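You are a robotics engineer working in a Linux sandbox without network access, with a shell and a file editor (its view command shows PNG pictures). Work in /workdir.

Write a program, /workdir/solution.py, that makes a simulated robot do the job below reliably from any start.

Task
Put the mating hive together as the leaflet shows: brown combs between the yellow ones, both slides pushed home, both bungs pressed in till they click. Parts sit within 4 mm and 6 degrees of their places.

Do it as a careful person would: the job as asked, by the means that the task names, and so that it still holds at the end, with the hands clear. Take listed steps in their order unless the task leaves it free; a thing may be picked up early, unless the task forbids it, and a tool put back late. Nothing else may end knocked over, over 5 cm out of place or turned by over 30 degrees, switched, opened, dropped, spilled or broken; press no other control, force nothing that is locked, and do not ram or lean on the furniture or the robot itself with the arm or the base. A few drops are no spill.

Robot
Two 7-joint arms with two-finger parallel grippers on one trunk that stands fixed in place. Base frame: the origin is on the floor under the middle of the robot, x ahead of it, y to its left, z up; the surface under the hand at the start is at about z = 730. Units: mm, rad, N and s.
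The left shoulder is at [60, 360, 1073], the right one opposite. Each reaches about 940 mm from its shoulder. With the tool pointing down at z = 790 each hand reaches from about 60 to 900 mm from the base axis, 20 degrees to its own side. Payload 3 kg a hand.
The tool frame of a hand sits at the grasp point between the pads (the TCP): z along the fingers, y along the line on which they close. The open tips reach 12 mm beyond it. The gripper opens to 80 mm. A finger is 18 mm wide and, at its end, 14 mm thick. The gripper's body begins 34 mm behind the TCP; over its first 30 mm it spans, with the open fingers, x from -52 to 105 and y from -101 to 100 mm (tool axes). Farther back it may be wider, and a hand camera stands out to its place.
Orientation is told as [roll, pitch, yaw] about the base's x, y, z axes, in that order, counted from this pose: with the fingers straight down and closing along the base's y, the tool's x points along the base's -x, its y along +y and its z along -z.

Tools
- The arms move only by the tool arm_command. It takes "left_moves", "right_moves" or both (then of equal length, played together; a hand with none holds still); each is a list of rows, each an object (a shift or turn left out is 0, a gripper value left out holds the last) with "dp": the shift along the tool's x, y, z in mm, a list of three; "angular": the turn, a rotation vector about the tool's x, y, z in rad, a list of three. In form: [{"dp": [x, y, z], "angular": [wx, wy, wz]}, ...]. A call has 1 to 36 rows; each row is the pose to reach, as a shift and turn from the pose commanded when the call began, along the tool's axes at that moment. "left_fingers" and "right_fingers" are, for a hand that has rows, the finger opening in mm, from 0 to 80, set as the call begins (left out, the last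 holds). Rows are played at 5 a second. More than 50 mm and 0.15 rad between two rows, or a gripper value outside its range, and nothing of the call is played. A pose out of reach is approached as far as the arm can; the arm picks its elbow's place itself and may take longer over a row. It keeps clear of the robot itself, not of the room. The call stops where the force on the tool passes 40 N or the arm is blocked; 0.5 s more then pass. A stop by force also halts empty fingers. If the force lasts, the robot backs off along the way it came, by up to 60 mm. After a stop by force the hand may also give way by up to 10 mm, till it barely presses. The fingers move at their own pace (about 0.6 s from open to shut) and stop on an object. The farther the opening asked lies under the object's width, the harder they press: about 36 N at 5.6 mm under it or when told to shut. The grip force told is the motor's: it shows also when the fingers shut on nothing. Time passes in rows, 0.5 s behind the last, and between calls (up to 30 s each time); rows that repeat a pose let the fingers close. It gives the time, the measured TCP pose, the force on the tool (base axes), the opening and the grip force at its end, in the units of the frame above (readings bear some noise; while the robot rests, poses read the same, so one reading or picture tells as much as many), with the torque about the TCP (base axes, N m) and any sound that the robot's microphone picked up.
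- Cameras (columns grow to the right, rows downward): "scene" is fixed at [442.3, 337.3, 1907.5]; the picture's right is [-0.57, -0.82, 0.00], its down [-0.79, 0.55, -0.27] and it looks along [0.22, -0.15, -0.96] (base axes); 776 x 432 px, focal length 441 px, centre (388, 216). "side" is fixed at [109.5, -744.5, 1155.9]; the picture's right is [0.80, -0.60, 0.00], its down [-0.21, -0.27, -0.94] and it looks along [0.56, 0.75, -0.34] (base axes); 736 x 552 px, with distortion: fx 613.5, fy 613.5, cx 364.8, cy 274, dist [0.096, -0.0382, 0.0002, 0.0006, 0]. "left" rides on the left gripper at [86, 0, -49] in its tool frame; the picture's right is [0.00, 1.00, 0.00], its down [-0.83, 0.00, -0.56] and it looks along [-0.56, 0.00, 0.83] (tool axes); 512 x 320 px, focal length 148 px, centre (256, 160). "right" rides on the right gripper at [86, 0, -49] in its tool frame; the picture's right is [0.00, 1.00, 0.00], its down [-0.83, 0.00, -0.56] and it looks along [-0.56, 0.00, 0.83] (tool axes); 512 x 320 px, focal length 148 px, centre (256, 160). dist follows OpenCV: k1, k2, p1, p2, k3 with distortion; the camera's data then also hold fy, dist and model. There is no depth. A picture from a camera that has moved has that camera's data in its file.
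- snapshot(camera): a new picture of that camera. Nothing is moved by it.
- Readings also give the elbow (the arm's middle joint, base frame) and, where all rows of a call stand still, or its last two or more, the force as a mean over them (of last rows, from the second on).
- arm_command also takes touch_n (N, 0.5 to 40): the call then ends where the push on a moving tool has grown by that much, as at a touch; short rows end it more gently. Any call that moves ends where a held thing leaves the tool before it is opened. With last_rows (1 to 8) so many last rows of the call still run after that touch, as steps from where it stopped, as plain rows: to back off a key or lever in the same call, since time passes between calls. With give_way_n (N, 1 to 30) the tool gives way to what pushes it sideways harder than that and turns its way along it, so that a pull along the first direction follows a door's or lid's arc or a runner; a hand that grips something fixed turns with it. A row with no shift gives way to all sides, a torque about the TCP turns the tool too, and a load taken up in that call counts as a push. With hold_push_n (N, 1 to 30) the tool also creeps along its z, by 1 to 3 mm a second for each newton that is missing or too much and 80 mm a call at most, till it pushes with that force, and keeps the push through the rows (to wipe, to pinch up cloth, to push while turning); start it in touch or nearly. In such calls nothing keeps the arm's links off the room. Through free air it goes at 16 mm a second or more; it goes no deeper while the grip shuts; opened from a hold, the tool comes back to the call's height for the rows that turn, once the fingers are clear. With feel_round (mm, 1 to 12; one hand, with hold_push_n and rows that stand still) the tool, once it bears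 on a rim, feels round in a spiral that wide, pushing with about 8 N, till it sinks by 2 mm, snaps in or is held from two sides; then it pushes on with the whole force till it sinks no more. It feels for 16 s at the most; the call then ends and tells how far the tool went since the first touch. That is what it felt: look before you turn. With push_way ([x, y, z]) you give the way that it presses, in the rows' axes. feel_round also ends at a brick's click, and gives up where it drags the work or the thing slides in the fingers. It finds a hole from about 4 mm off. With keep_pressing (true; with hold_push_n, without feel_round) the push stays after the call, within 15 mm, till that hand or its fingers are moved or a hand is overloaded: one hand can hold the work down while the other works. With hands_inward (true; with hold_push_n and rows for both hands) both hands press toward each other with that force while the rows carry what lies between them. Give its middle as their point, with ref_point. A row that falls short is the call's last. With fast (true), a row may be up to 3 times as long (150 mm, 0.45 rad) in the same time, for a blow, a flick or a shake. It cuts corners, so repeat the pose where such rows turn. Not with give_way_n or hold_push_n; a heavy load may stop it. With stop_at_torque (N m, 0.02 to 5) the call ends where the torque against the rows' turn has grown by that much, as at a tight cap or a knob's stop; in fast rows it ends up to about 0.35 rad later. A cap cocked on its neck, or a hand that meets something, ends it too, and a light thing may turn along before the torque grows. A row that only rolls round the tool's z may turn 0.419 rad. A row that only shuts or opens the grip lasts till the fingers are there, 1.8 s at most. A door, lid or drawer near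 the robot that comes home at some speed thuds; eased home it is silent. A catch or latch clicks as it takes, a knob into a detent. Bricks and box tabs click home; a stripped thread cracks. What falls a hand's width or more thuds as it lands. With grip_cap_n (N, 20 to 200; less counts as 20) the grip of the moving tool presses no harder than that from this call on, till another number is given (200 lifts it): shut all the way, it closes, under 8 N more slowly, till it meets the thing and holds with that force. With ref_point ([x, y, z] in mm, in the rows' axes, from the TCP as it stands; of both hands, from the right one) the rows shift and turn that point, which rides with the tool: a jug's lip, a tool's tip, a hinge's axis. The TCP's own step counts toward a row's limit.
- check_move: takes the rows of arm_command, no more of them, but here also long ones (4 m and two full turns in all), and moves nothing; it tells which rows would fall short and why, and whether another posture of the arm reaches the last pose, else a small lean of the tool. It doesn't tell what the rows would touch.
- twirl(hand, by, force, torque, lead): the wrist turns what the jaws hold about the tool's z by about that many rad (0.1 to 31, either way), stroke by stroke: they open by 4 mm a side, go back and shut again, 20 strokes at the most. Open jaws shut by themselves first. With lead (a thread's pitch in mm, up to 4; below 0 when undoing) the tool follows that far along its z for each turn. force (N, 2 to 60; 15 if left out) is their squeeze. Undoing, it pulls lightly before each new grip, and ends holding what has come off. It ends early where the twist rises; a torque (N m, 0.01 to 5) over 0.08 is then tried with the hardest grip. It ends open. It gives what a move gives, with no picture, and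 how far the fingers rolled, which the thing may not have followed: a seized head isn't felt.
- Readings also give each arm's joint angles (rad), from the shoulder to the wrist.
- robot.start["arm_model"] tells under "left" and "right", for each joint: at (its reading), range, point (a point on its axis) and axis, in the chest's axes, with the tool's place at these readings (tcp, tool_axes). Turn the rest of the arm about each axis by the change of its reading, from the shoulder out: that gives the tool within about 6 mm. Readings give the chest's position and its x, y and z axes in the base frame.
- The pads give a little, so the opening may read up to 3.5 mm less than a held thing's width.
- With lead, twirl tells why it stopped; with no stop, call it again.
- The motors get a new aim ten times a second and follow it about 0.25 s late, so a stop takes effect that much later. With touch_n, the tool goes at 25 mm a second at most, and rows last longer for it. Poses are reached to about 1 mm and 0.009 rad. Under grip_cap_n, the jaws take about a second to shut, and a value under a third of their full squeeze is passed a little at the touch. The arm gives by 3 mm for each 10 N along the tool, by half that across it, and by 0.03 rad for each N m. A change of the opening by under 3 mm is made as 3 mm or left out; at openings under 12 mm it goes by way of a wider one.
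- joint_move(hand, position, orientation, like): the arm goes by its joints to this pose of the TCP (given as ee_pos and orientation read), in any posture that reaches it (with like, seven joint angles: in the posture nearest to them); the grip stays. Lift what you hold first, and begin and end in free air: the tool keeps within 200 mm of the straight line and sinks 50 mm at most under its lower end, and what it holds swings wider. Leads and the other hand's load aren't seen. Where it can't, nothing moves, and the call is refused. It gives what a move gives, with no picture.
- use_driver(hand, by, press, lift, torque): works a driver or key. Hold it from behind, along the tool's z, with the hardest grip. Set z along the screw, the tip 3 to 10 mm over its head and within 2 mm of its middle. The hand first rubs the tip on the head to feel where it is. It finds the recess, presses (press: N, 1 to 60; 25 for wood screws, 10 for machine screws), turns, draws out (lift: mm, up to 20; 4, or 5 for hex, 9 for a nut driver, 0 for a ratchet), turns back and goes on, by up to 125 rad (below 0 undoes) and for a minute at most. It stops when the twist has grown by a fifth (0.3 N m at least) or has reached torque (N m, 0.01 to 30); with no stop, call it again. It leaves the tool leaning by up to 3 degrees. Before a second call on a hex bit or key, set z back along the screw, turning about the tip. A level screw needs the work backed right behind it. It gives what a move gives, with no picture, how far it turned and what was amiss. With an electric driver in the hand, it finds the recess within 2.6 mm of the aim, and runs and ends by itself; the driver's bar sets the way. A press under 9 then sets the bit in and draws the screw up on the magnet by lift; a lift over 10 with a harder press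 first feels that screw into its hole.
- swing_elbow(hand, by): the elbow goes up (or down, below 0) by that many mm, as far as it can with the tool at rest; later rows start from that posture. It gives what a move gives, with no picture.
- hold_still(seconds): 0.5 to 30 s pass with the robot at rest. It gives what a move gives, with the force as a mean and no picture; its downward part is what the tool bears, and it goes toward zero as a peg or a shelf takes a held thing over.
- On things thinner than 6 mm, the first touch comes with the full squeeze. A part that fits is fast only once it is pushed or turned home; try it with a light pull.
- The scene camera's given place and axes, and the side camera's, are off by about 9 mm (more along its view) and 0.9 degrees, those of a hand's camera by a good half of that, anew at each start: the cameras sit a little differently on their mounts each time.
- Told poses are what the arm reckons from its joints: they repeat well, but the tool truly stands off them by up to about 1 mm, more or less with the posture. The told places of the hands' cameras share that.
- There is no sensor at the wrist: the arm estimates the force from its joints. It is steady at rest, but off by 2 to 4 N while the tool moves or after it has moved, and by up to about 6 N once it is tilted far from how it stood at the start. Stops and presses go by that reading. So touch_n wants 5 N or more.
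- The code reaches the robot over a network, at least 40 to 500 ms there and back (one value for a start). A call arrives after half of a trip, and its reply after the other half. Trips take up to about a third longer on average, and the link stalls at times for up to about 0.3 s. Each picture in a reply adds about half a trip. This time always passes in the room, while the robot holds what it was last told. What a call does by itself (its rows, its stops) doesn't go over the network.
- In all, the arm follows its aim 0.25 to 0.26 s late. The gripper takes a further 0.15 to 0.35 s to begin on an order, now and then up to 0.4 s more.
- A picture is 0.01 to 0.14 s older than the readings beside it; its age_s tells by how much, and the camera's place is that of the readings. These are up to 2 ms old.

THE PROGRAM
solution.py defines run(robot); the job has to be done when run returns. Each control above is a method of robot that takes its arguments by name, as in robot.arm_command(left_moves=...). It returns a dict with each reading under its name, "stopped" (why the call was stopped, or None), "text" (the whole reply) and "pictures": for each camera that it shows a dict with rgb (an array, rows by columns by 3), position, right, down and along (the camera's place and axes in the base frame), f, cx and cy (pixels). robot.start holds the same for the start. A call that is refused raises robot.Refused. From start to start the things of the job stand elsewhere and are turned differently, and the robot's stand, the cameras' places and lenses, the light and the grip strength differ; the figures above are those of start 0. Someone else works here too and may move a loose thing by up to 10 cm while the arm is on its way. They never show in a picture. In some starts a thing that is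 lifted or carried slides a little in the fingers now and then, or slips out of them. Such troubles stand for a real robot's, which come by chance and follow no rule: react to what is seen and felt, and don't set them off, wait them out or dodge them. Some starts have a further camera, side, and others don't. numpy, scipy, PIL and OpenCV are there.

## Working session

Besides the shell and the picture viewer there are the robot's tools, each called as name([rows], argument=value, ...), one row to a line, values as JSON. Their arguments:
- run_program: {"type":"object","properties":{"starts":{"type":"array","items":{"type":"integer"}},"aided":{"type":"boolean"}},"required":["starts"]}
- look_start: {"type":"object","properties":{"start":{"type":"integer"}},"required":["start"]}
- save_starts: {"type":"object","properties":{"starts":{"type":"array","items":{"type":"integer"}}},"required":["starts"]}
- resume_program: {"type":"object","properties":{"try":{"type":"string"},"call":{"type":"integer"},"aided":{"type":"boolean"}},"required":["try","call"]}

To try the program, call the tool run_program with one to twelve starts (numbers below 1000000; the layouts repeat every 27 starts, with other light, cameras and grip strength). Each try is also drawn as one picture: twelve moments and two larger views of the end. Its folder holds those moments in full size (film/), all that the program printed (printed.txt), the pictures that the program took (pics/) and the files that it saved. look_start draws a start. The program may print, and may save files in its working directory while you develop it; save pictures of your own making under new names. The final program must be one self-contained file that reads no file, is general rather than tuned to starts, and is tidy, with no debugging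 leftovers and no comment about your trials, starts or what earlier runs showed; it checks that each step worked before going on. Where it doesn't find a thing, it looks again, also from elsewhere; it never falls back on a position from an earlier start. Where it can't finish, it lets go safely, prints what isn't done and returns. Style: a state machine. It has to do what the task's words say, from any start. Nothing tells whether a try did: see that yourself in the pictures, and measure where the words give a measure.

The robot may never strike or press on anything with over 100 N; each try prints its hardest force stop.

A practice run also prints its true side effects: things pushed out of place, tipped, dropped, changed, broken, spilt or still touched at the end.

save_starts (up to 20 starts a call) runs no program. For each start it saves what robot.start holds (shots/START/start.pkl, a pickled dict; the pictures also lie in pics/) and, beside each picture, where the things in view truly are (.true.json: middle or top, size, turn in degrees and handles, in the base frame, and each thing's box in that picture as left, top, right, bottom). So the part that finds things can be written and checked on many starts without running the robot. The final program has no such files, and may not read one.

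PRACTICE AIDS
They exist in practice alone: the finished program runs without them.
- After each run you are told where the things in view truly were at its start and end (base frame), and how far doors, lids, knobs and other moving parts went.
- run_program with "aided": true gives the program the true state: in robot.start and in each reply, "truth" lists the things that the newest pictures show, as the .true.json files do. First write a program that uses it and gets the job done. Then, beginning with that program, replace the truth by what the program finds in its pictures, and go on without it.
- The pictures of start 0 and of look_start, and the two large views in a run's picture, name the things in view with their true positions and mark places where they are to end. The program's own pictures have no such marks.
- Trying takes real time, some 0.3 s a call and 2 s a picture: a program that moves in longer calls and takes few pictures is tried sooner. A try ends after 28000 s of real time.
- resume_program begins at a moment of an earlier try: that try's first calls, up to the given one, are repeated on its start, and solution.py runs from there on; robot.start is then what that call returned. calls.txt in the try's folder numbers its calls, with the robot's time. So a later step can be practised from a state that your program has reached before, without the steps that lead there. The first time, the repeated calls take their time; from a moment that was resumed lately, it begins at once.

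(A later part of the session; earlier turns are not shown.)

```bash
cd /workdir && cat src/h_job.py
```

```text
# ---------------------------------------------------------- the state machine

# Two rounds of the bench, as poses of the left hand (x, y, z, yaw, tilt); mirrored for the right one.
TOURS = ([(600, 300, 1080, 0, -15), (690, 170, 1060, -35, -5), (790, 300, 1050, 0, 3), (700, 400, 1050, -90, -15),
          (690, 500, 1060, 30, -8)],
         [(640, 110, 1040, 0, -12), (770, 130, 1050, -40, 12), (700, 280, 1040, 40, -10), (780, 430, 1050, 10, 5),
          (620, 450, 1040, -30, -18)])
PATIENCE = 8  # Setbacks in one step.
MOST_MOVES = 20  # Plans for one step.
TIME_LIMIT = 2400
NUDGES = np.array([(0, 0), (0, 0), (1, 0), (-1, 0), (0, 1), (0, -1), (1, 1), (-1, 1), (-1, -1), (1, -1),
                   (2, 0), (-2, 0), (0, 2), (0, -2)])
PLAY = {"floor": 2.0, "feeder": 1.7, "roof": 1.9}


def vantage(hand, x, y, z, yaw, tilt):
    return tool_pose(x, y * SIDE[hand], z, yaw * SIDE[hand], tilt)


class State(Enum):
    SURVEY = auto()
    CHOOSE = auto()
    PLAN = auto()
    APPROACH = auto()
    GRIP = auto()
    DRAG = auto()
    PULL = auto()
    CARRY = auto()
    INSERT = auto()
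    RELEASE = auto()
    PUSH = auto()
    CHECK = auto()
    REVIEW = auto()
    RECOVER = auto()
    SEARCH = auto()
    FINISH = auto()
    END = auto()


class Job:
    """Each state is a method of the same name that gives the next state."""

    def __init__(self, robot):
        self.arms, self.bench, self.steps = Arms(robot), Bench(), leaflet()
        self.step, self.move, self.origin, self.lost, self.likely = self.steps[0], None, None, None, []
        self.reviews, self.tours = ["roof", None], 0

    def run(self, state=State.SURVEY):
        while state is not State.END:
            try:
                state = getattr(self, state.name.lower())()
            except (Trouble, Lost, self.arms.robot.Refused) as setback:
                print(f"{self.step.name}: {setback}")
                self.step.setbacks += 1
                self.lost = getattr(setback, "thing", None)
                hopeless = self.step.setbacks > PATIENCE + 3 * bool(self.bench.held)
                state = State.END if state is State.FINISH else State.FINISH if hopeless else State.RECOVER

    # Helpers

    def go(self, hand, end, opening, **options):
        """Takes a hand, with what it holds, to a pose by a clear route."""
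        arms = self.arms
        load = self.bench.held if self.bench.held and self.bench.held.hand == hand else None
        if max(apart(arms.tool(hand), end)) < 1.5 and (load or abs(arms.opening(hand) - opening) < 3):
            return
        path = route(hand, arms.tool(hand), end, max(opening, arms.opening(hand)), self.bench.standing, load)
        if path is None:
            raise Trouble("no clear route")
        arms.travel(hand, *path, fingers=None if load else opening, **options)

    def park(self, hand):
        self.go(hand, vantage(hand, *PARKING), 80)
        if self.arms.wound_up(hand):
            self.arms.unwind(hand)
        self.arms.raise_elbow(hand)

    def unwind(self, hand):
        """Has a wound-up arm change its posture, high up and as much nearer to its shoulder as that takes."""
        arms = self.arms
        high = shift(z=max(TABLE + 300 - arms.tool(hand)[2, 3], 1)) @ arms.tool(hand)
        inward = (vantage(hand, *PARKING) - high)[:3, 3] * [1, 1, 0]
        for _ in range(10):  # With a joint at its end, the arm climbs only bit by bit.
            if arms.tool(hand)[2, 3] > TABLE + 230 or arms.move(hand, high, pace=15) != OUT_OF_REACH:
                break
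        for share in (0, 0.3, 0.6):
            arms.move(hand, shift(*inward * share) @ high, pace=15)
            if arms.tool(hand)[2, 3] < TABLE + 200 or arms.unwind(hand):
                break

    def reach(self, hand, end, opening):
        """Takes an empty hand to its next work, with the other one out of the way."""
        self.park(OTHER[hand])
        self.go(hand, end, opening)
        if self.arms.wound_up(hand):
            self.unwind(hand)
            self.go(hand, end, opening)
        self.arms.raise_elbow(hand)

    def rise(self, hand, height=HOVER, spare=0):
        arms, tool = self.arms, self.arms.tool(hand)
        path = [within_reach(hand, above(tool, z), 2 + spare * z / height) for z in (2, 25, height)]
        stopped = arms.move(hand, *path, pace=15)
        if stopped == OUT_OF_REACH and arms.wound_up(hand):
            self.unwind(hand)
        elif stopped:
            raise Trouble(f"the {hand} hand can't rise: {stopped}")

    def look(self):
        return [self.arms.snapshot(hand) for hand in HANDS]

    def tour(self):
        """Views of the whole bench from the free hands, from other places than the last time."""
        views, held = [], self.bench.held
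        hands = without(HANDS, held and held.hand)
        for hand in hands:
            self.park(hand)
        if held:
            self.withdraw()
            self.go(held.hand, shift(z=40) @ vantage(held.hand, *PARKING), 0, pace=25, spin=5)
        for hand in hands:
            for spot in TOURS[self.tours % 2]:
                self.go(hand, vantage(hand, *spot), 80)
                views.append(self.arms.snapshot(hand))
            self.park(hand)
        self.tours += 1
        return views

    def circle(self, spot, height, slant=1 / 3):
        """Views of one spot from all round it, from that height over it or as low as there is room."""
        hand, views = "left" if spot[1] > 0 else "right", []
        for twist_angle in (70, -10, -90, -170):
            turned = Posture(hand, tool_pose(max(spot[0], 560), *spot[1:])).twisted(twist_angle)
            ends = (within_reach(hand, turned @ shift(slant * z, 0, -z)) for z in range(int(height), 400, 15))
            for end in itertools.islice((end for end in ends if hand_clear(hand, end, 80, self.bench.standing, 20)), 1):
                self.reach(hand, end, 80)
            views.append(self.arms.snapshot(hand))
        return views

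    def hunt(self, thing, views, radius):
        """Searches these views for a part that may have fallen over, and looks from close by if they leave a doubt."""
        bench, last = self.bench, thing.pose
        certain = bench.find_fallen(thing, views, radius, self.likely)
        toppled_feeder = thing.kind == "feeder" and lean_of(thing.pose) > 20  # Its opening shows only from the side.
        if certain and thing.kind != "bung" and not toppled_feeder:
            return True
        views = self.circle(thing.middle, 30 + 1.2 * thing.shape.radius, 0.7 if toppled_feeder else 1 / 3)
        if bench.find_fallen(thing, views, 50, self.likely):
            return True
        bench.hand_over(thing, last)
        return False

    def holding(self, offset):
        """The tool pose that has the held thing at that offset from its place."""
        return self.move.place.at(offset) @ inverse(self.move.thing.pose)

    def watch(self, margin=0.22):
        """Measures the thing in hand and its host in the same pictures; gives how far out of its place it is."""
        thing, hand, _, place, _ = self.move
        views = self.look()
        self.bench.measure_held(thing, views, margin)
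        if place.host:
            self.bench.measure(place.host, views, (5, 3, 2))
        return place.miss(self.arms.tool(hand) @ thing.pose)[0]

    def align(self, offset):
        for _ in range(3):
            self.arms.travel(self.move.hand, self.holding(offset), pace=5, touch_n=9)
            self.watch()
            if max(apart(self.arms.aims[self.move.hand], self.holding(offset))) < 0.8:
                break

    def thread(self, first, last, aside):
        """Takes the thing in hand past a catch, trying a little to each side if it snags."""
        thing, hand, _, place, _ = self.move
        level = thing.kind == "floor"  # Its thin edge is stroked down over the slot till it finds it.
        across = np.array([UP, 0 * UP]) if level else turn("z", 25 * self.step.setbacks)[:2, :3]
        stroke = 2.5 * UP * level
        marks = ((first + 4, 1), (0.8 * first + 0.2 * last, 1), (0.2 * first + 0.8 * last, -1), (last, 0))
        for nudge in NUDGES[:4 if level else None] @ across * PLAY.get(thing.kind, 1.4):
            offsets = [place.outward * out + stroke * share + aside + nudge for out, share in marks]
            self.align(offsets[0])
            touched = self.arms.move(hand, *map(self.holding, offsets), pace=1.5, touch_n=8)
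            if touched:
                self.check_grip()
                self.arms.travel(hand, shift(*place.host.pose[:3, :3] @ place.outward * 3) @ self.arms.tool(hand), pace=2)
            if self.watch(0.1 if touched else 0.22) < last + (5 if level else 2.5) and not touched:
                return
        raise Trouble("it doesn't go in")

    def check_grip(self):
        if self.arms.opening(self.move.hand) < self.move.grip.width / 2:
            raise Trouble("the fingers are empty")

    def withdraw(self):
        """Eases the thing in hand out of where it is."""
        thing, hand = self.move[:2]
        tool, way = self.arms.tool(hand), 22 * UP
        if thing.kind == "floor":
            slot = self.steps[0].places(self.bench.all("body")[0])[0]
            out, aside = slot.miss(tool @ thing.pose)
            if -5 < out < 134 and np.linalg.norm(aside) < 7:
                way = slot.host.pose[:3, :3] @ slot.outward * (136 - out)
        self.arms.travel(hand, shift(*way) @ tool, pace=5)

    def let_go(self, thing, opening, host=None):
        hand = thing.hand
        self.bench.hand_over(thing, self.arms.tool(hand) @ thing.pose, host=host)
        self.arms.fingers(hand, opening)

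    def next_step(self):
        return next((step for step in self.steps if not step.done), None)

    # States

    def survey(self):
        wanted, views = Counter(step.kind for step in self.steps) + Counter(["body"]), []
        for _ in range(3):
            views += self.tour()
            self.bench.things = identify(views[-20:])
            missing = wanted - Counter(thing.kind for thing in self.bench.things)
            if not missing and all(thing.is_sure for thing in self.bench.things if thing.kind not in FRAMES):
                break
        if missing:
            print("Not found:", ", ".join(missing))
        Planner.edge = Finder(views, self.bench.things).edge()
        return State.FINISH if missing else State.CHOOSE

    def choose(self):
        step = self.next_step()
        if self.reviews and self.reviews[0] == (step and step.kind):
            return State.REVIEW
        self.step = step or self.step
        return State.PLAN if step else State.FINISH

    def plan(self):
        step, things = self.step, self.bench.things
        step.plans += 1
        if step.setbacks > PATIENCE or step.plans > MOST_MOVES or self.arms.reply["clock"] > TIME_LIMIT:
            return State.FINISH
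        parts = [step.thing] if step.thing else without(self.bench.all(step.kind), *(other.thing for other in self.steps))
        body, places = self.bench.all("body")[0], step.places(self.bench.all(step.host)[0])
        planners = [Planner(part, things) for part in sorted(parts, key=lambda part: (bool(part.host), part.rests))]
        ideas = [lambda: step.entered() and step.pushes < 3 and planners[0].push(step.place()),
                 lambda: step.kind == "grid" and parts[0].host and Stands(body, things).better(step, parts[0], 1.5),
                 *(partial(planner.direct if planner.thing.host else planner.find, places) for planner in planners),
                 lambda: step.entered() and planners[0].push(step.place()),
                 lambda: planners[0].thing.host and planners[0].find(places),
                 lambda: (step.entered() or not step.thing) and Stands(body, things).better(step, planners[0].thing),
                 lambda: planners[0].make_room(places, Planner.find),
                 lambda: planners[0].slide(places),
                 lambda: planners[0].make_room(places, Planner.slide),
                 lambda: not planners[0].thing.host and Stands(body, things).aside(step, planners[0].thing)]
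        self.move = next(filter(None, (idea() for idea in ideas)), None)
        if self.move is None and max(step.misses()) < 7:
            print(f"{step.name}: it may be a little off its place, but can't be reached to mend that")
            step.accept()
            return State.CHOOSE
        if self.move is None:
            step.setbacks += 2
            raise Trouble("no way to do it")
        return {Transfer: State.APPROACH, Pull: State.PULL, Push: State.PUSH}[type(self.move)]

    def approach(self):
        thing, hand, grip, _, _ = self.move
        planned, kind, things = thing.pose, thing.kind, self.bench.things
        self.reach(hand, above(planned @ grip.taking, HOVER), grip.opening)
        views = self.look()
        self.bench.locate(thing, views)
        if thing.host and thing.host.kind == "rack":
            tell_apart(family(thing.host, things)[1:], views, things)
        return State.PLAN if thing.kind != kind or max(apart(planned, thing.pose)) > 5 else State.GRIP

    def grip(self):
        thing, hand, grip, place, track = self.move
        arms = self.arms
        arms.travel(hand, above(thing.pose @ grip.taking, 28), pace=15)
        self.bench.locate(thing, [arms.snapshot(hand)], (4, 2))
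        tool = thing.pose @ grip.taking
        arms.move(hand, above(tool, 28), above(tool, 2), tool, pace=3, touch_n=9)
        if max(apart(arms.tool(hand), tool)) > 2.5 or not -4 < arms.fingers(hand, 0) - grip.width < 4 + abs(grip.cant) / 2:
            thing.failed_grips.append((hand, grip))
            raise Trouble("the fingers didn't get hold of the part")
        if track:
            return State.DRAG
        self.origin = place if thing.host and thing.host.kind in ("body", "crown") else present_place(thing)
        self.bench.hand_over(thing, gripped(inverse(arms.tool(hand)) @ thing.pose, grip), hand)
        return State.CARRY

    def drag(self):
        thing, hand, grip, _, track = self.move
        # Scraping over the bench would shake the floor slide out, so once that is in the body is lifted a little.
        lift, tools = shift(z=12 if self.steps[0].thing else 2), [pose @ grip.pose for pose in track]
        try:
            self.arms.travel(hand, lift @ self.arms.tool(hand), *(lift @ tool for tool in tools), pace=10, spin=2.5)
            self.arms.travel(hand, tools[-1], pace=3)
        finally:
            reached = self.arms.tool(hand) @ inverse(grip.pose)
            self.bench.relocate(thing, on_table(*reached[:2, 3], yaw_of(reached)))
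        self.arms.fingers(hand, grip.opening)
        self.rise(hand)
        self.bench.measure(thing, self.look(), (10, 6, 3, 2))
        return State.PLAN

    def pull(self):
        thing, hand, point, press, way = self.move
        arms, planned = self.arms, thing.pose
        self.reach(hand, above(press, HOVER), 0)
        self.bench.measure(thing, self.look())
        if max(apart(planned, thing.pose)) > 5:
            return State.PLAN
        moved = (thing.middle - apply(planned, thing.shape.middle)) * [1, 1, 0]
        arms.travel(hand, shift(*moved) @ press, pace=12)
        if not arms.move(hand, shift(*moved - 24 * UP) @ press, pace=1.2, touch_n=7):
            raise Lost(thing)
        start = arms.tool(hand)
        arms.move(hand, shift(*way - moved) @ start, pace=6, hold_push_n=12, push_way=(start[:3, :3].T @ -UP).tolist())
        poses = towed(thing, point + moved, (arms.tool(hand) - start)[:3, 3] * [1, 1, 0])
        thing.pose, thing.rests = laid_flat(thing, poses[-1]), True
        self.rise(hand)
        self.bench.measure(thing, self.look(), (12, 6, 3, 2), [poses[0], laid_flat(thing, poses[len(poses) // 2])])
        return State.PLAN

    def carry(self):
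        _, hand, grip, place, _ = self.move
        self.withdraw()
        self.go(hand, within_reach(hand, shift(z=SAG) @ self.holding(place.way[0])), grip.width, pace=25, spin=5)
        return State.INSERT

    def insert(self):
        thing, hand, _, place, _ = self.move
        arms, end = self.arms, place.way[-1] @ place.outward
        out = self.watch(margin=0)
        if place.catches:
            before = place.outward * (place.catches[0][0] + 4)
            arms.travel(hand, *map(self.holding, [*place.way[:-1][:2], before]), pace=5, touch_n=9)
        for first, out in place.catches:
            # The roof has to pass the crown board, which may lie a little off the body, before it meets the body.
            crown = thing.kind == "roof" and first > 15 and next(step for step in self.steps if step.kind == "crown")
            self.thread(first, out, crown.place().miss(crown.thing.pose)[1] if crown else 0)
        early = out > end + 9 and arms.move(hand, self.holding(place.outward * (end + 6)), pace=5, touch_n=10)
        if early and place.host:
            raise Trouble("it stops short of its place")
        firm = thing.kind == "gate" and bool(place.host)
        if not early:
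            arms.move(hand, self.holding(place.outward * (end or (-8 if firm else -1.5))), pace=1.2, touch_n=16 if firm else 7)
        self.check_grip()
        return State.RELEASE

    def release(self):
        thing, hand, grip, place, _ = self.move
        self.let_go(thing, letting_go(thing, grip, place), place.host)
        if not place.host:
            thing.pose, thing.rests = place.settled, place is not self.origin or stands_on_bench(place.pose)
        elif place.host.kind == self.step.host:
            self.step.thing, self.step.pushes = thing, 0
        self.rise(hand, 45)
        return State.PLAN if self.step.entered() else State.CHECK

    def push(self):
        thing, hand, poke = self.move
        step, arms, place = self.step, self.arms, self.step.place()

        def tool(out):
            return place.host.pose @ shift(*place.outward * out) @ poke

        self.reach(hand, above(tool(max(step.misses()[0], 0) + 9), 45), 0)
        self.bench.locate(thing, self.look(), place=place)
        if step.seated():
            step.accept()
            return State.CHOOSE
        if not step.entered():
            raise Trouble("it isn't in its way in")
        start, clicks = tool(max(step.misses()[0], 0) + 9), arms.clicks
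        step.pushes += 1
        arms.travel(hand, above(start, 45), above(start, 2), start, pace=5, touch_n=9)
        if thing.kind == "floor":
            arms.move(hand, tool(-3), pace=2, touch_n=12)
        else:
            for depth, pace in ((5, 2), (10, 2), (15, 2), (20, 2), (30, 1 + step.pushes * 2)):
                if arms.move(hand, tool(-depth), pace=pace) or arms.clicks > clicks:
                    break
            step.clicked |= arms.clicks > clicks
        arms.travel(hand, tool(9), above(tool(9), 45), pace=8, fingers=None)
        thing.pose = place.host.pose @ place.pose
        return State.CHECK

    def check(self):
        thing, step = self.move.thing, self.step
        if not (thing.host and thing.host.kind == step.host):
            self.bench.locate(thing, self.look(), (8, 5, 3, 2))
            return State.CHOOSE
        views = self.look()
        self.bench.locate(thing, views, place=step.place())
        if not step.seated():
            self.rise(self.move.hand, 50)
            self.bench.locate(thing, views + self.look(), place=step.place())
        if not step.seated():
            raise Trouble("it isn't home")
        step.accept()
        return State.CHOOSE

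    def review(self):
        """Looks over the parts that later work can shift, before the roof goes on and at the end."""
        body, kinds = self.bench.all("body")[0], ("floor", "crown" if self.reviews.pop(0) else "roof")
        x, y, _ = apply(body.pose, [0, -50, 0])
        hand = "left" if y > 20 else "right"
        self.reach(hand, within_reach(hand, tool_pose(x, y, TABLE + 235, yaw_of(body.pose) + 90, 5)), 80)
        views = self.look()
        for step in self.steps:
            if step.done and step.kind in kinds:
                self.bench.locate(step.thing, views, place=step.place())
                if step.seated(0.7):
                    step.accept()
                else:
                    step.done, step.pushes = False, 0
        return State.CHOOSE

    def recover(self):
        arms, held = self.arms, self.bench.held
        self.likely = []
        if self.step.kind == "roof" and not self.step.thing:  # The crown board may have shifted into its way.
            self.reviews = ["roof", None]
        if held and arms.fingers(held.hand, 0) < self.move.grip.width / 2:
            self.let_go(held, 30)
            self.lost, self.likely = held, [self.origin, self.move.place]
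        elif held and not self.lost and (self.step.setbacks % 2 == 0 or self.step.setbacks > PATIENCE):
            held.failed_grips.append((held.hand, self.move.grip))
            self.move = self.move._replace(place=self.origin)
        for hand in without(HANDS, self.bench.held and self.bench.held.hand):
            if arms.tool(hand)[2, 3] < TABLE + 230:
                if isinstance(self.move, Transfer) and 2 < arms.opening(hand) < self.move.grip.opening - 3:
                    arms.fingers(hand, min(arms.opening(hand) + 8, self.move.grip.opening))
                self.rise(hand, spare=5 * self.step.setbacks)
        for hand in filter(arms.wound_up, HANDS):
            if self.bench.held and held.hand == hand and held.kind == "floor":
                self.withdraw()
            self.unwind(hand)
        if self.bench.held:
            return State.SEARCH if self.lost else State.CARRY
        return State.SEARCH if self.lost or self.step.setbacks % 2 == 0 else State.CHOOSE

    def search(self):
        """Looks for a lost thing from here, then from all round it; failing that, looks at everything again."""
        lost, bench, dropped = self.lost, self.bench, bool(self.likely)
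        may_lie = lost and lost.kind in PARTS and not bench.held
        found = lost and not dropped and bench.find_again(lost, self.look(), 170, 0.5)
        if may_lie and not found:
            found = self.hunt(lost, self.circle(np.r_[lost.middle[:2], TABLE], 200 + lost.shape.radius), 200)
        if not found:
            views = self.tour()
            for thing in [thing for thing in bench.standing if not thing.host and thing is not lost]:
                try:
                    bench.measure(thing, nearest_views(views, thing, 5))
                except Lost:
                    bench.find_again(thing, views, 170, 0.4)
            if lost and not (self.hunt(lost, views, 450) if may_lie else bench.find_again(lost, views, 450, 0.4)):
                raise Lost(lost)
        if dropped:
            self.step.claim(lost, bench.all(self.step.host)[0])
        for step in self.steps:
            step.done = step.done and step.seated(0.7)
        return State.CARRY if bench.held else State.CHOOSE

    def finish(self):
        for step in self.steps:
            if not step.done:
                print("Not done:", step.name)
        held = self.bench.held
        if held:
            hand, tool = held.hand, self.arms.tool(held.hand)
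            lowest = apply(tool @ held.pose, held.shape.corners)[:, 2].min()
            self.arms.move(hand, shift(z=TABLE - lowest) @ tool, pace=4, touch_n=7)
            self.let_go(held, self.move.grip.opening)
            self.rise(hand)
        for hand in HANDS:
            self.park(hand)
        return State.END
```

```bash
cd /workdir && cat src/g_bench.py src/d_hunt.py
```

```text
# ----------------------------------------------------------------- the bench

# How a part may have slid or swung between the pads, in the tool's frame.
SLIPS = [shift(x, 0, z) @ turn("y", angle) for x in range(-10, 11, 5) for z in range(-2, 17, 6) for angle in range(-16, 17, 8)]


class Lost(Exception):
    """A thing isn't where it was thought to be."""

    def __init__(self, thing):
        super().__init__(f"the {thing.kind} isn't where it was")
        self.thing = thing


def jolts(pose):
    """Shifts by which a thing at that pose may have been knocked aside."""
    ways = [apply(turn("z", yaw_of(pose) + angle), [1, 0, 0]) for angle in (0, 90, 180, 270)]
    return [shift(*way * distance) for way in ways for distance in (8, 16)]


def in_fingers(thing):
    """The prior for a held thing: it can slide and turn only in the plane of the pads."""
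    return stiffness(thing.pose, (3, 0.8, 3), (1, 3, 0.8))


def untouched(thing):
    """The prior for a thing that has hardly moved, so that a poor view can't undo a good one."""
    return stiffness(thing.pose, (0.4, 0.4, 0.05), (0.03, 0.03, 0.2))


def gripped(pose, grip):
    """The pose in the tool's frame that a thing at that pose takes when the jaws shut on it."""
    slack = untwist(pose @ grip.pose) * [1, 0, 1, 0, 1, 0]
    return twist(slack) @ inverse(grip.pose)


class Bench:
    """What is known of the things on the bench."""

    def __init__(self):
        self.things = []

    def all(self, kind):
        return [thing for thing in self.things if thing.kind == kind]

    @property
    def standing(self):
        return [thing for thing in self.things if not thing.hand]

    @property
    def held(self):
        return next((thing for thing in self.things if thing.hand and not thing.host), None)

    def relocate(self, thing, pose):
        """Puts a thing at that pose; what it carries goes along."""
        moved = pose @ inverse(thing.pose)
        for member in family(thing, self.things):
            member.pose = moved @ member.pose

    def hand_over(self, thing, pose, hand=None, host=None):
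        """Notes that a thing, with what it carries, is now at that pose in a hand, or on a host or the bench."""
        self.relocate(thing, pose)
        thing.host, thing.rests = host, False
        for member in family(thing, self.things):
            member.hand = hand

    def _fit(self, thing, views, spans, starts, prior, favour=0.0):
        """Takes the best of the fits from these starting poses; the first one is favoured by that much."""
        results = []
        for start in starts:
            self.relocate(thing, start)
            fit({thing: prior(thing)}, views, self.things, spans)
            results.append((thing.match + thing.weakest + favour * (not results), thing.match, thing.weakest, thing.pose))
            thing.pose = start
        _, thing.match, thing.weakest, pose = max(results, key=lambda result: result[0])
        self.relocate(thing, pose)

    def measure(self, thing, views, spans=(6, 3, 2), guesses=(), favour=0.0):
        """Corrects the pose of a standing thing from these views; raises Lost if they don't show it."""
        before = thing.pose
        if thing.rests and lean_of(before) < 5:
            before = on_table(*before[:2, 3], yaw_of(before))
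        self._fit(thing, views, spans, [before, *guesses], loose, favour)
        if thing.weakest < 0.5 and (not thing.host or thing.kind == "crown"):
            starts = [thing.pose] + [jolt @ thing.pose for jolt in jolts(thing.pose)]
            self._fit(thing, views, spans, starts, loose, 0.12 * bool(thing.host))
        plausible = thing.match > 0.45 and (thing.seen > 200 or max(apart(before, thing.pose)) < 2.5)
        least = (0.27 if thing.host else 0.33 if plausible else 0.39) - 0.07 * thing.false_alarms
        if thing.weakest < least or thing.match < 0.25 < thing.seen / 40:
            self.relocate(thing, before)
            raise Lost(thing)
        moved = np.linalg.norm(thing.middle - apply(before, thing.shape.middle))
        far_off = thing.grain > 3.2 and not thing.host
        if thing.seen < 15 or far_off and moved < 3 * thing.grain:
            self.relocate(thing, before)  # Too little of it shows, or too far off, to tell this from the camera's own error.
        elif thing.rests:
            self._has_stayed(thing, views, before, untouched, 0.22 if far_off else 0.1)

    def _has_stayed(self, thing, views, before, prior, margin):
        """Gives up a new fit for one close to the pose before, unless the new one is by that margin better."""
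        pose, match, weakest = thing.pose, thing.match, thing.weakest
        self._fit(thing, views, (2,), [before], prior)
        if (match - thing.match) / 2 + weakest - thing.weakest < margin:
            return True
        self.relocate(thing, pose)
        thing.match, thing.weakest = match, weakest
        return False

    def measure_held(self, thing, views, margin):
        """Corrects the pose of a thing between the fingers, if another one fits by that margin better."""
        before = thing.pose
        self._fit(thing, views, (5, 3, 2), [before], in_fingers)
        if thing.match < 0.6 or thing.weakest < 0.42:
            first, score = thing.pose, thing.match + thing.weakest
            self._fit(thing, views, (4, 2), [slip @ before for slip in SLIPS], in_fingers)
            if thing.match + thing.weakest < score + 0.1:
                self._fit(thing, views, (2,), [first], in_fingers)
        if margin and self._has_stayed(thing, views, before, lambda _: stiffness(before, 0.5, 0.5), margin):
            self.relocate(thing, before)

    def locate(self, thing, views, spans=(6, 3, 2), place=None):
        """Measures a thing after what it stands on, trying it also all along the last of its way into that place."""
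        if thing.host:
            self.locate(thing.host, views, spans)
        guesses = [place.at(place.outward * out) for out in (0, 5, 10, 15)] if place else []
        if place and thing.kind in FRAMES:  # One that is in line with its notches has dropped into them.
            thing.pose, guesses[0] = guesses[0], thing.pose
        if thing.kind == "gate" and not (thing.host or thing.rests):  # From afar, its tab may have been overlooked.
            flipped = (thing.pose @ about([0, 0, 37], turn(axis, 180)) for axis in "xyz")
            guesses = [pose for pose in flipped if apply(pose, thing.shape.corners)[:, 2].min() > TABLE - 5]
        # A small part's height shows poorly from above, so it takes a clearly better fit to overrule the expected one.
        favour = 0.25 * bool(place and thing.kind not in ("floor", "crown"))
        self.measure(thing, views, (3, 2) if thing.host else spans, guesses, favour)

    @staticmethod
    def _upright(thing, finder, radius, places):
        """The best candidate for a lost thing: in one of these places, or standing within that radius of where it was."""
        likely = [Thing(thing.kind, thing.pose, thing.rests, thing.host)] + [
            Thing(thing.kind, place.at(), not place.host and stands_on_bench(place.pose), place.host) for place in places]
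        found = finder.best(likely, (5, 3, 2))
        if found and found.weakest > 0.5:
            return found
        return max(found, finder.find(thing.kind, np.r_[thing.middle[:2], radius]), key=credit)

    def _adopt(self, thing, found):
        flips = FLIPS if thing.kind in ("rack", "block", "crown") else FLIPS[:1]
        thing.false_alarms = thing.false_alarms + 1 if np.linalg.norm(found.middle - thing.middle) < 4 else 0
        self.relocate(thing, min((found.pose @ flip for flip in flips), key=lambda pose: apart(pose, thing.pose)[1]))
        thing.rests, thing.host, thing.match, thing.weakest = found.rests, found.host, found.match, found.weakest

    def find_again(self, thing, views, radius, least, places=()):
        """Searches these views for a thing that may have been moved; gives whether it is found."""
        found = self._upright(thing, Finder(views, without(self.standing, *family(thing, self.things))), radius, places)
        if found and found.weakest >= least:
            self._adopt(thing, found)
        return bool(found and found.weakest >= least)

    def find_fallen(self, thing, views, radius, places):
        """Puts a part that may have fallen over where it most likely lies; gives whether that is certain."""
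        finder = Finder(views, without(self.standing, *family(thing, self.things)))
        upright = self._upright(thing, finder, radius, places)
        seeds = [place.at() for place in places] + ([upright.pose] if upright else [])
        found = Hunt(thing.kind, views, finder.known).find(thing.pose, radius, seeds)
        certain = found.match + found.weakest > 1.12 and found.paint > (0.3 if thing.kind == "bung" else 0.6)
        sideways = thing.kind == "grid" and certain and lean_of(found.pose) > 45
        if upright and upright.match + upright.weakest > found.match + found.weakest - 0.1 and not sideways:
            same_spot = np.linalg.norm((upright.middle - found.middle) * [1, 1, 0.6]) < 15
            if same_spot or not certain and upright.host and thing.kind != "bung":
                found, certain = upright, certain or upright.weakest > 0.5
        self._adopt(thing, found)
        return certain


class Hunt:
    """Searches for a fallen thing, however it lies, by the colours and edges that the known things don't explain."""

    def __init__(self, kind, views, known):
        self.kind, self.shape, self.views, self.known = kind, SHAPES[kind], views, known
        self.random = np.random.default_rng(0)
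        self.skin = self.random.permutation(len(self.shape.skin))[:70]
        self.rims = self.random.permutation(np.flatnonzero(np.prod(self.shape.edge_sides, 1).sum(1) < 0.85))[:70]
        grids = [np.stack(np.meshgrid(*(np.arange(0, n, 2.0) for n in view.size)), -1) for view in views]
        casts = [[layer.reshape(grid.shape[:2]) for layer in view.cast(known, grid.reshape(-1, 2))[:2]]
                 for view, grid in zip(views, grids)]
        self.reaches, colours = zip(*casts)
        self.stains = self._stains(colours)
        self.lines = [self._lines(view, *cast) for view, cast in zip(views, casts)]

    def _stains(self, colours):
        """How much likelier each pixel's colour is on the fallen thing than on what should be there."""
        pitch = np.array([0.1, 0.025, 0.05]) * (2 if self.kind in ("gate", "grid", "roof") else 1)
        cells = [(colour, *np.clip(cv2.blur(view.logs, (3, 3))[::2, ::2] / pitch + 16.5, 0, 31).astype(int).transpose(2, 0, 1))
                 for view, colour in zip(self.views, colours)]
        tally = np.zeros((len(COLOURS), 32, 32, 32))
        for cell in cells:
            np.add.at(tally, cell, 1)
        usual = gaussian_filter(tally, (0, 1, 1, 1)) / (tally.sum((1, 2, 3), keepdims=True) + 1)
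        grid, own = (np.moveaxis(np.indices((32, 32, 32)), 0, -1) - 16) * pitch, 0
        for k, (name, (mean, spread)) in enumerate(PAINTS.items()):
            misses = ((grid - mean) / spread) ** 2
            usual[k] *= np.exp(-misses[..., 1:].sum(-1) / 4)
            own = own + (name in LOOKS[self.kind]) * np.exp(-misses.sum(-1) / 2) * (pitch / spread).prod() / 16
        evidence = (own - usual - 1e-6) / (own + usual + 1e-5)
        evidence[ROBOT] = 0
        return [evidence[cell] for cell in cells]

    def _lines(self, view, reach, colour):
        """The edges that aren't those of known things: complex numbers whose angle is twice the edge's."""
        slopes = [cv2.Sobel(view.logs * np.float32([1, 2.5, 1.5]), -1, dx, 1 - dx) / 8 for dx in (1, 0)]
        lines = -((slopes[0] + 1j * slopes[1]) ** 2).sum(2)
        lines /= abs(lines) + 0.03 ** 2
        lines = gaussian_filter(lines, 1.3)[::2, ::2]
        known = sum(cv2.morphologyEx(np.float32(layer), cv2.MORPH_GRADIENT, np.ones((3, 3)))
                    for layer in (colour, np.log(reach) * 8))
        if self.kind == "bung":  # It has no long straight edges.
            lines *= 1.5 * np.clip(1.05 - abs(gaussian_filter(lines, 4)) / (gaussian_filter(abs(lines), 4) + 1e-3), 0, 0.67)
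        return lines * np.where(known > 0.9, 0.2, 1) * (colour != ROBOT)

    def _shown(self, points):
        """For each view: the points' pixels, their cells in its maps, the ways to it, and how much each counts."""
        for view, reach in zip(self.views, self.reaches):
            pixels, inside = view.project(points)
            cells = tuple(np.moveaxis((pixels[..., ::-1] * inside[..., None] / 2 + 0.5).astype(int), -1, 0))
            way = view.pose[:3, 3] - points
            distance = np.sqrt(np.einsum("...i,...i", way, way))
            visible = inside & (distance < reach[cells] + 3)
            yield pixels, cells, way / distance[..., None], visible * 250 / np.maximum(distance, 250)

    def _score(self, middles, turns, edges=1.0):
        shape, axes = self.shape, turns.as_matrix().transpose(0, 2, 1)
        skin, normals = (shape.skin[self.skin] - shape.middle) @ axes + middles[:, None], shape.skin_normals[self.skin] @ axes
        score = -np.maximum(TABLE - skin[..., 2].min(1), 0) / 40
        for stains, (_, cells, ways, weight) in zip(self.stains, self._shown(skin)):
            facing = np.maximum(np.einsum("...i,...i", ways, normals), 0)
            score += (stains[cells] * weight * facing).mean(1) * (0.3 if self.kind == "bung" else 1)
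        if edges:
            rims = (shape.edge_points[self.rims] - shape.middle) @ axes + middles[:, None]
            ahead = rims + shape.edge_ways[self.rims] @ axes
            sides = [shape.edge_sides[self.rims, k] @ axes for k in (0, 1)]
            for view, lines, (pixels, cells, ways, weight) in zip(self.views, self.lines, self._shown(rims)):
                along = (view.project(ahead)[0] - pixels) @ [1, -1j]
                facing = np.maximum(*(np.einsum("...i,...i", ways, side) for side in sides)) > 0
                score += edges * (((lines[cells] * along ** 2).real / (abs(along) ** 2 + 0.01) - 0.08) * weight * facing).mean(1)
        return score

    def poses(self, last, radius, likely, count=1600):
        """The poses round the last known one that explain the most, by a random search that narrows down."""
        shape, random = self.shape, self.random
        points = np.r_[last[:2, 3], TABLE + 80] + random.uniform(-1, 1, (200000, 3)) * (radius, radius, 80)
        points = points[points[:, 0] > MAP_X[0] + 30]
        maps = [gaussian_filter(abs(lines), 2) * 3 + stains * 0.3 if self.kind == "bung" else stains
                for lines, stains in zip(self.lines, self.stains)]
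        promise = sum(layer[cells] * weight for layer, (_, cells, _, weight) in zip(maps, self._shown(points)))
        middles = random.permutation(points[np.argsort(-promise)[:int(count * shape.radius / 10)]])[:count]
        scatter = np.geomspace(0.1, 10, count)[:, None]
        quats = Rotation.from_matrix(last[:3, :3]).as_quat() + random.normal(size=(count, 4)) * scatter
        for k, pose in enumerate(likely):
            middles[k::12] = apply(pose, shape.middle) + random.normal(size=middles[k::12].shape) * 12
            quats[k::12] = Rotation.from_matrix(pose[:3, :3]).as_quat() + random.normal(size=quats[k::12].shape) * 0.08
        turns = Rotation.from_quat(quats)
        for stage, spread in enumerate((1.0, 0.6, 0.35, 0.2, 0.1)):
            edges = stage / 2 + (self.kind == "bung")
            scores = self._score(middles, turns, edges)
            for _ in range(12 + 14 * stage):
                steps = random.normal(size=(len(scores), 6)) * spread * random.random((len(scores), 1))
                trial = middles + steps[:, :3] * shape.radius / 3, Rotation.from_rotvec(steps[:, 3:] / 2) * turns
                tried = self._score(*trial, edges)
                better = (tried > scores)[:, None]
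                middles, scores = np.where(better, trial[0], middles), np.maximum(scores, tried)
                turns = Rotation.from_quat(np.where(better, trial[1].as_quat(), turns.as_quat()))
            keep, quats = [], turns.as_quat()
            for k in np.argsort(-scores):  # The best ones go on, but only a few at each spot and none twice.
                near = np.linalg.norm(middles[keep] - middles[k], axis=1) < shape.radius / 2
                if near.sum() < len(scores) / 8 and not (near & (abs(quats[keep] @ quats[k]) > 0.99)).any():
                    keep.append(k)
            keep = keep[:len(scores) // 2]
            middles, turns = middles[keep], turns[keep]
        return [frame(middle, axes) @ shift(*-shape.middle) for middle, axes in zip(middles, turns.as_matrix())]

    def _merit(self, pose):
        return self._score(apply(pose, [self.shape.middle]), Rotation.from_matrix(pose[None, :3, :3]))[0]

    def rated(self, pose):
        """A candidate that is fitted from that pose, after how well its edges and paints hold, less what it overlaps."""
        thing = Thing(self.kind, pose)
        fit({thing: stiffness(pose, 8, 10)}, nearest_views(self.views, thing, 5), self.known + [thing], (7, 4, 2))
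        thing.paint = self._merit(thing.pose)
        x, _, z = apply(thing.pose, self.shape.corners).T
        sunk = TABLE - z[x > Planner.edge].min(initial=TABLE)
        overlap = max(sunk, -min(gap(self.shape, thing.pose, other.shape, other.pose, 0) for other in self.known))
        newness = max(thing.paint + 0.2, 0.01) ** (1.0 if self.kind == "bung" else 0.3)
        return (thing.match + thing.weakest) * newness * thing.seen ** 0.15 * 0.95 ** max(overlap - 3, 0), thing

    def _pattern(self, pose):
        """How much more like its rim a queen grid at that pose shows on its top band and cross bar than on its slots."""
        y, z = np.mgrid[-49:50:1.75, 3:102:1.75].reshape(2, -1)
        rim, solid, total = np.maximum(abs(y), abs(z - 52)) > 46, (z > 86) | (abs(z - 47) < 3), 0.0
        for view, (pixels, _, ways, weight) in zip(self.views, self._shown(apply(pose, np.c_[0 * y, y, z]))):
            colours, weight = read(view.logs, pixels[None])[0] * (0.4, 1, 1), weight * (ways @ pose[:3, 0]) ** 2
            if (weight[rim] > 0).any():
                unlike = np.minimum(np.linalg.norm(colours - np.median(colours[rim & (weight > 0)], 0), axis=1), 0.4)
                total += (np.average(unlike, weights=weight * ~rim + 1e-9) - unlike) @ (weight * (solid & ~rim))
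        return total

    def _openness(self, pose):
        """How much more uneven than a plain wall the top of a feeder at that pose looks, across its handle."""
        x, y = np.meshgrid(np.arange(-16, 17, 4), np.arange(-15, 16, 1.5))
        total = 0.0
        for view, (pixels, _, ways, weight) in zip(self.views, self._shown(apply(pose, np.dstack([x, y, 0 * x + 98.4])))):
            lines = np.maximum(weight * (ways @ pose[:3, 2] - 0.15), 0).min(0)
            if lines.any():
                profile = np.average(read(view.logs, pixels)[..., 0], 1, lines)
                unevenness = np.std(profile - np.polyval(np.polyfit(y[:, 0], profile, 1), y[:, 0]))
                total += lines.mean() * np.log(unevenness / 0.035 + 0.01)
        return total

    def find(self, last, radius, likely=()):
        """The best candidate within that radius of the last known pose."""
        pool = [self.rated(pose) for pose in self.poses(last, radius, likely)[:40]]
        for count in (4, 2, 1):
            pool.sort(key=lambda entry: -entry[0])
            for _, thing in pool[:count]:
                turned = [thing.pose @ about(self.shape.middle, frame([0, 0, 0], axes))
                          for axes in Rotation.create_group("O").as_matrix()]
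                jolted = [thing.pose @ about(self.shape.middle, twist(step))
                          for step in self.random.normal(size=(4, 6)) * (4, 4, 4, 0.1, 0.1, 0.1)]
                pool += map(self.rated, sorted(turned, key=self._merit)[-8:] + jolted)
        thing = max(pool, key=lambda entry: entry[0])[1]
        if self.kind in ("grid", "feeder"):  # Their outlines are all but square.
            turned = [thing.pose @ about(self.shape.middle, turn("x", angle)) for angle in (0, 90, 180, 270)]
            thing = self.rated(max(turned, key=self._pattern if self.kind == "grid" else self._openness))[1]
        elif self.kind == "bung":  # It is round, so its x axis can be taken to point downward.
            thing.pose = min((thing.pose @ turn("z", angle) for angle in range(0, 360, 2)), key=lambda pose: pose[2, 0])
        thing.rests = stands_on_bench(thing.pose)
        return thing
```

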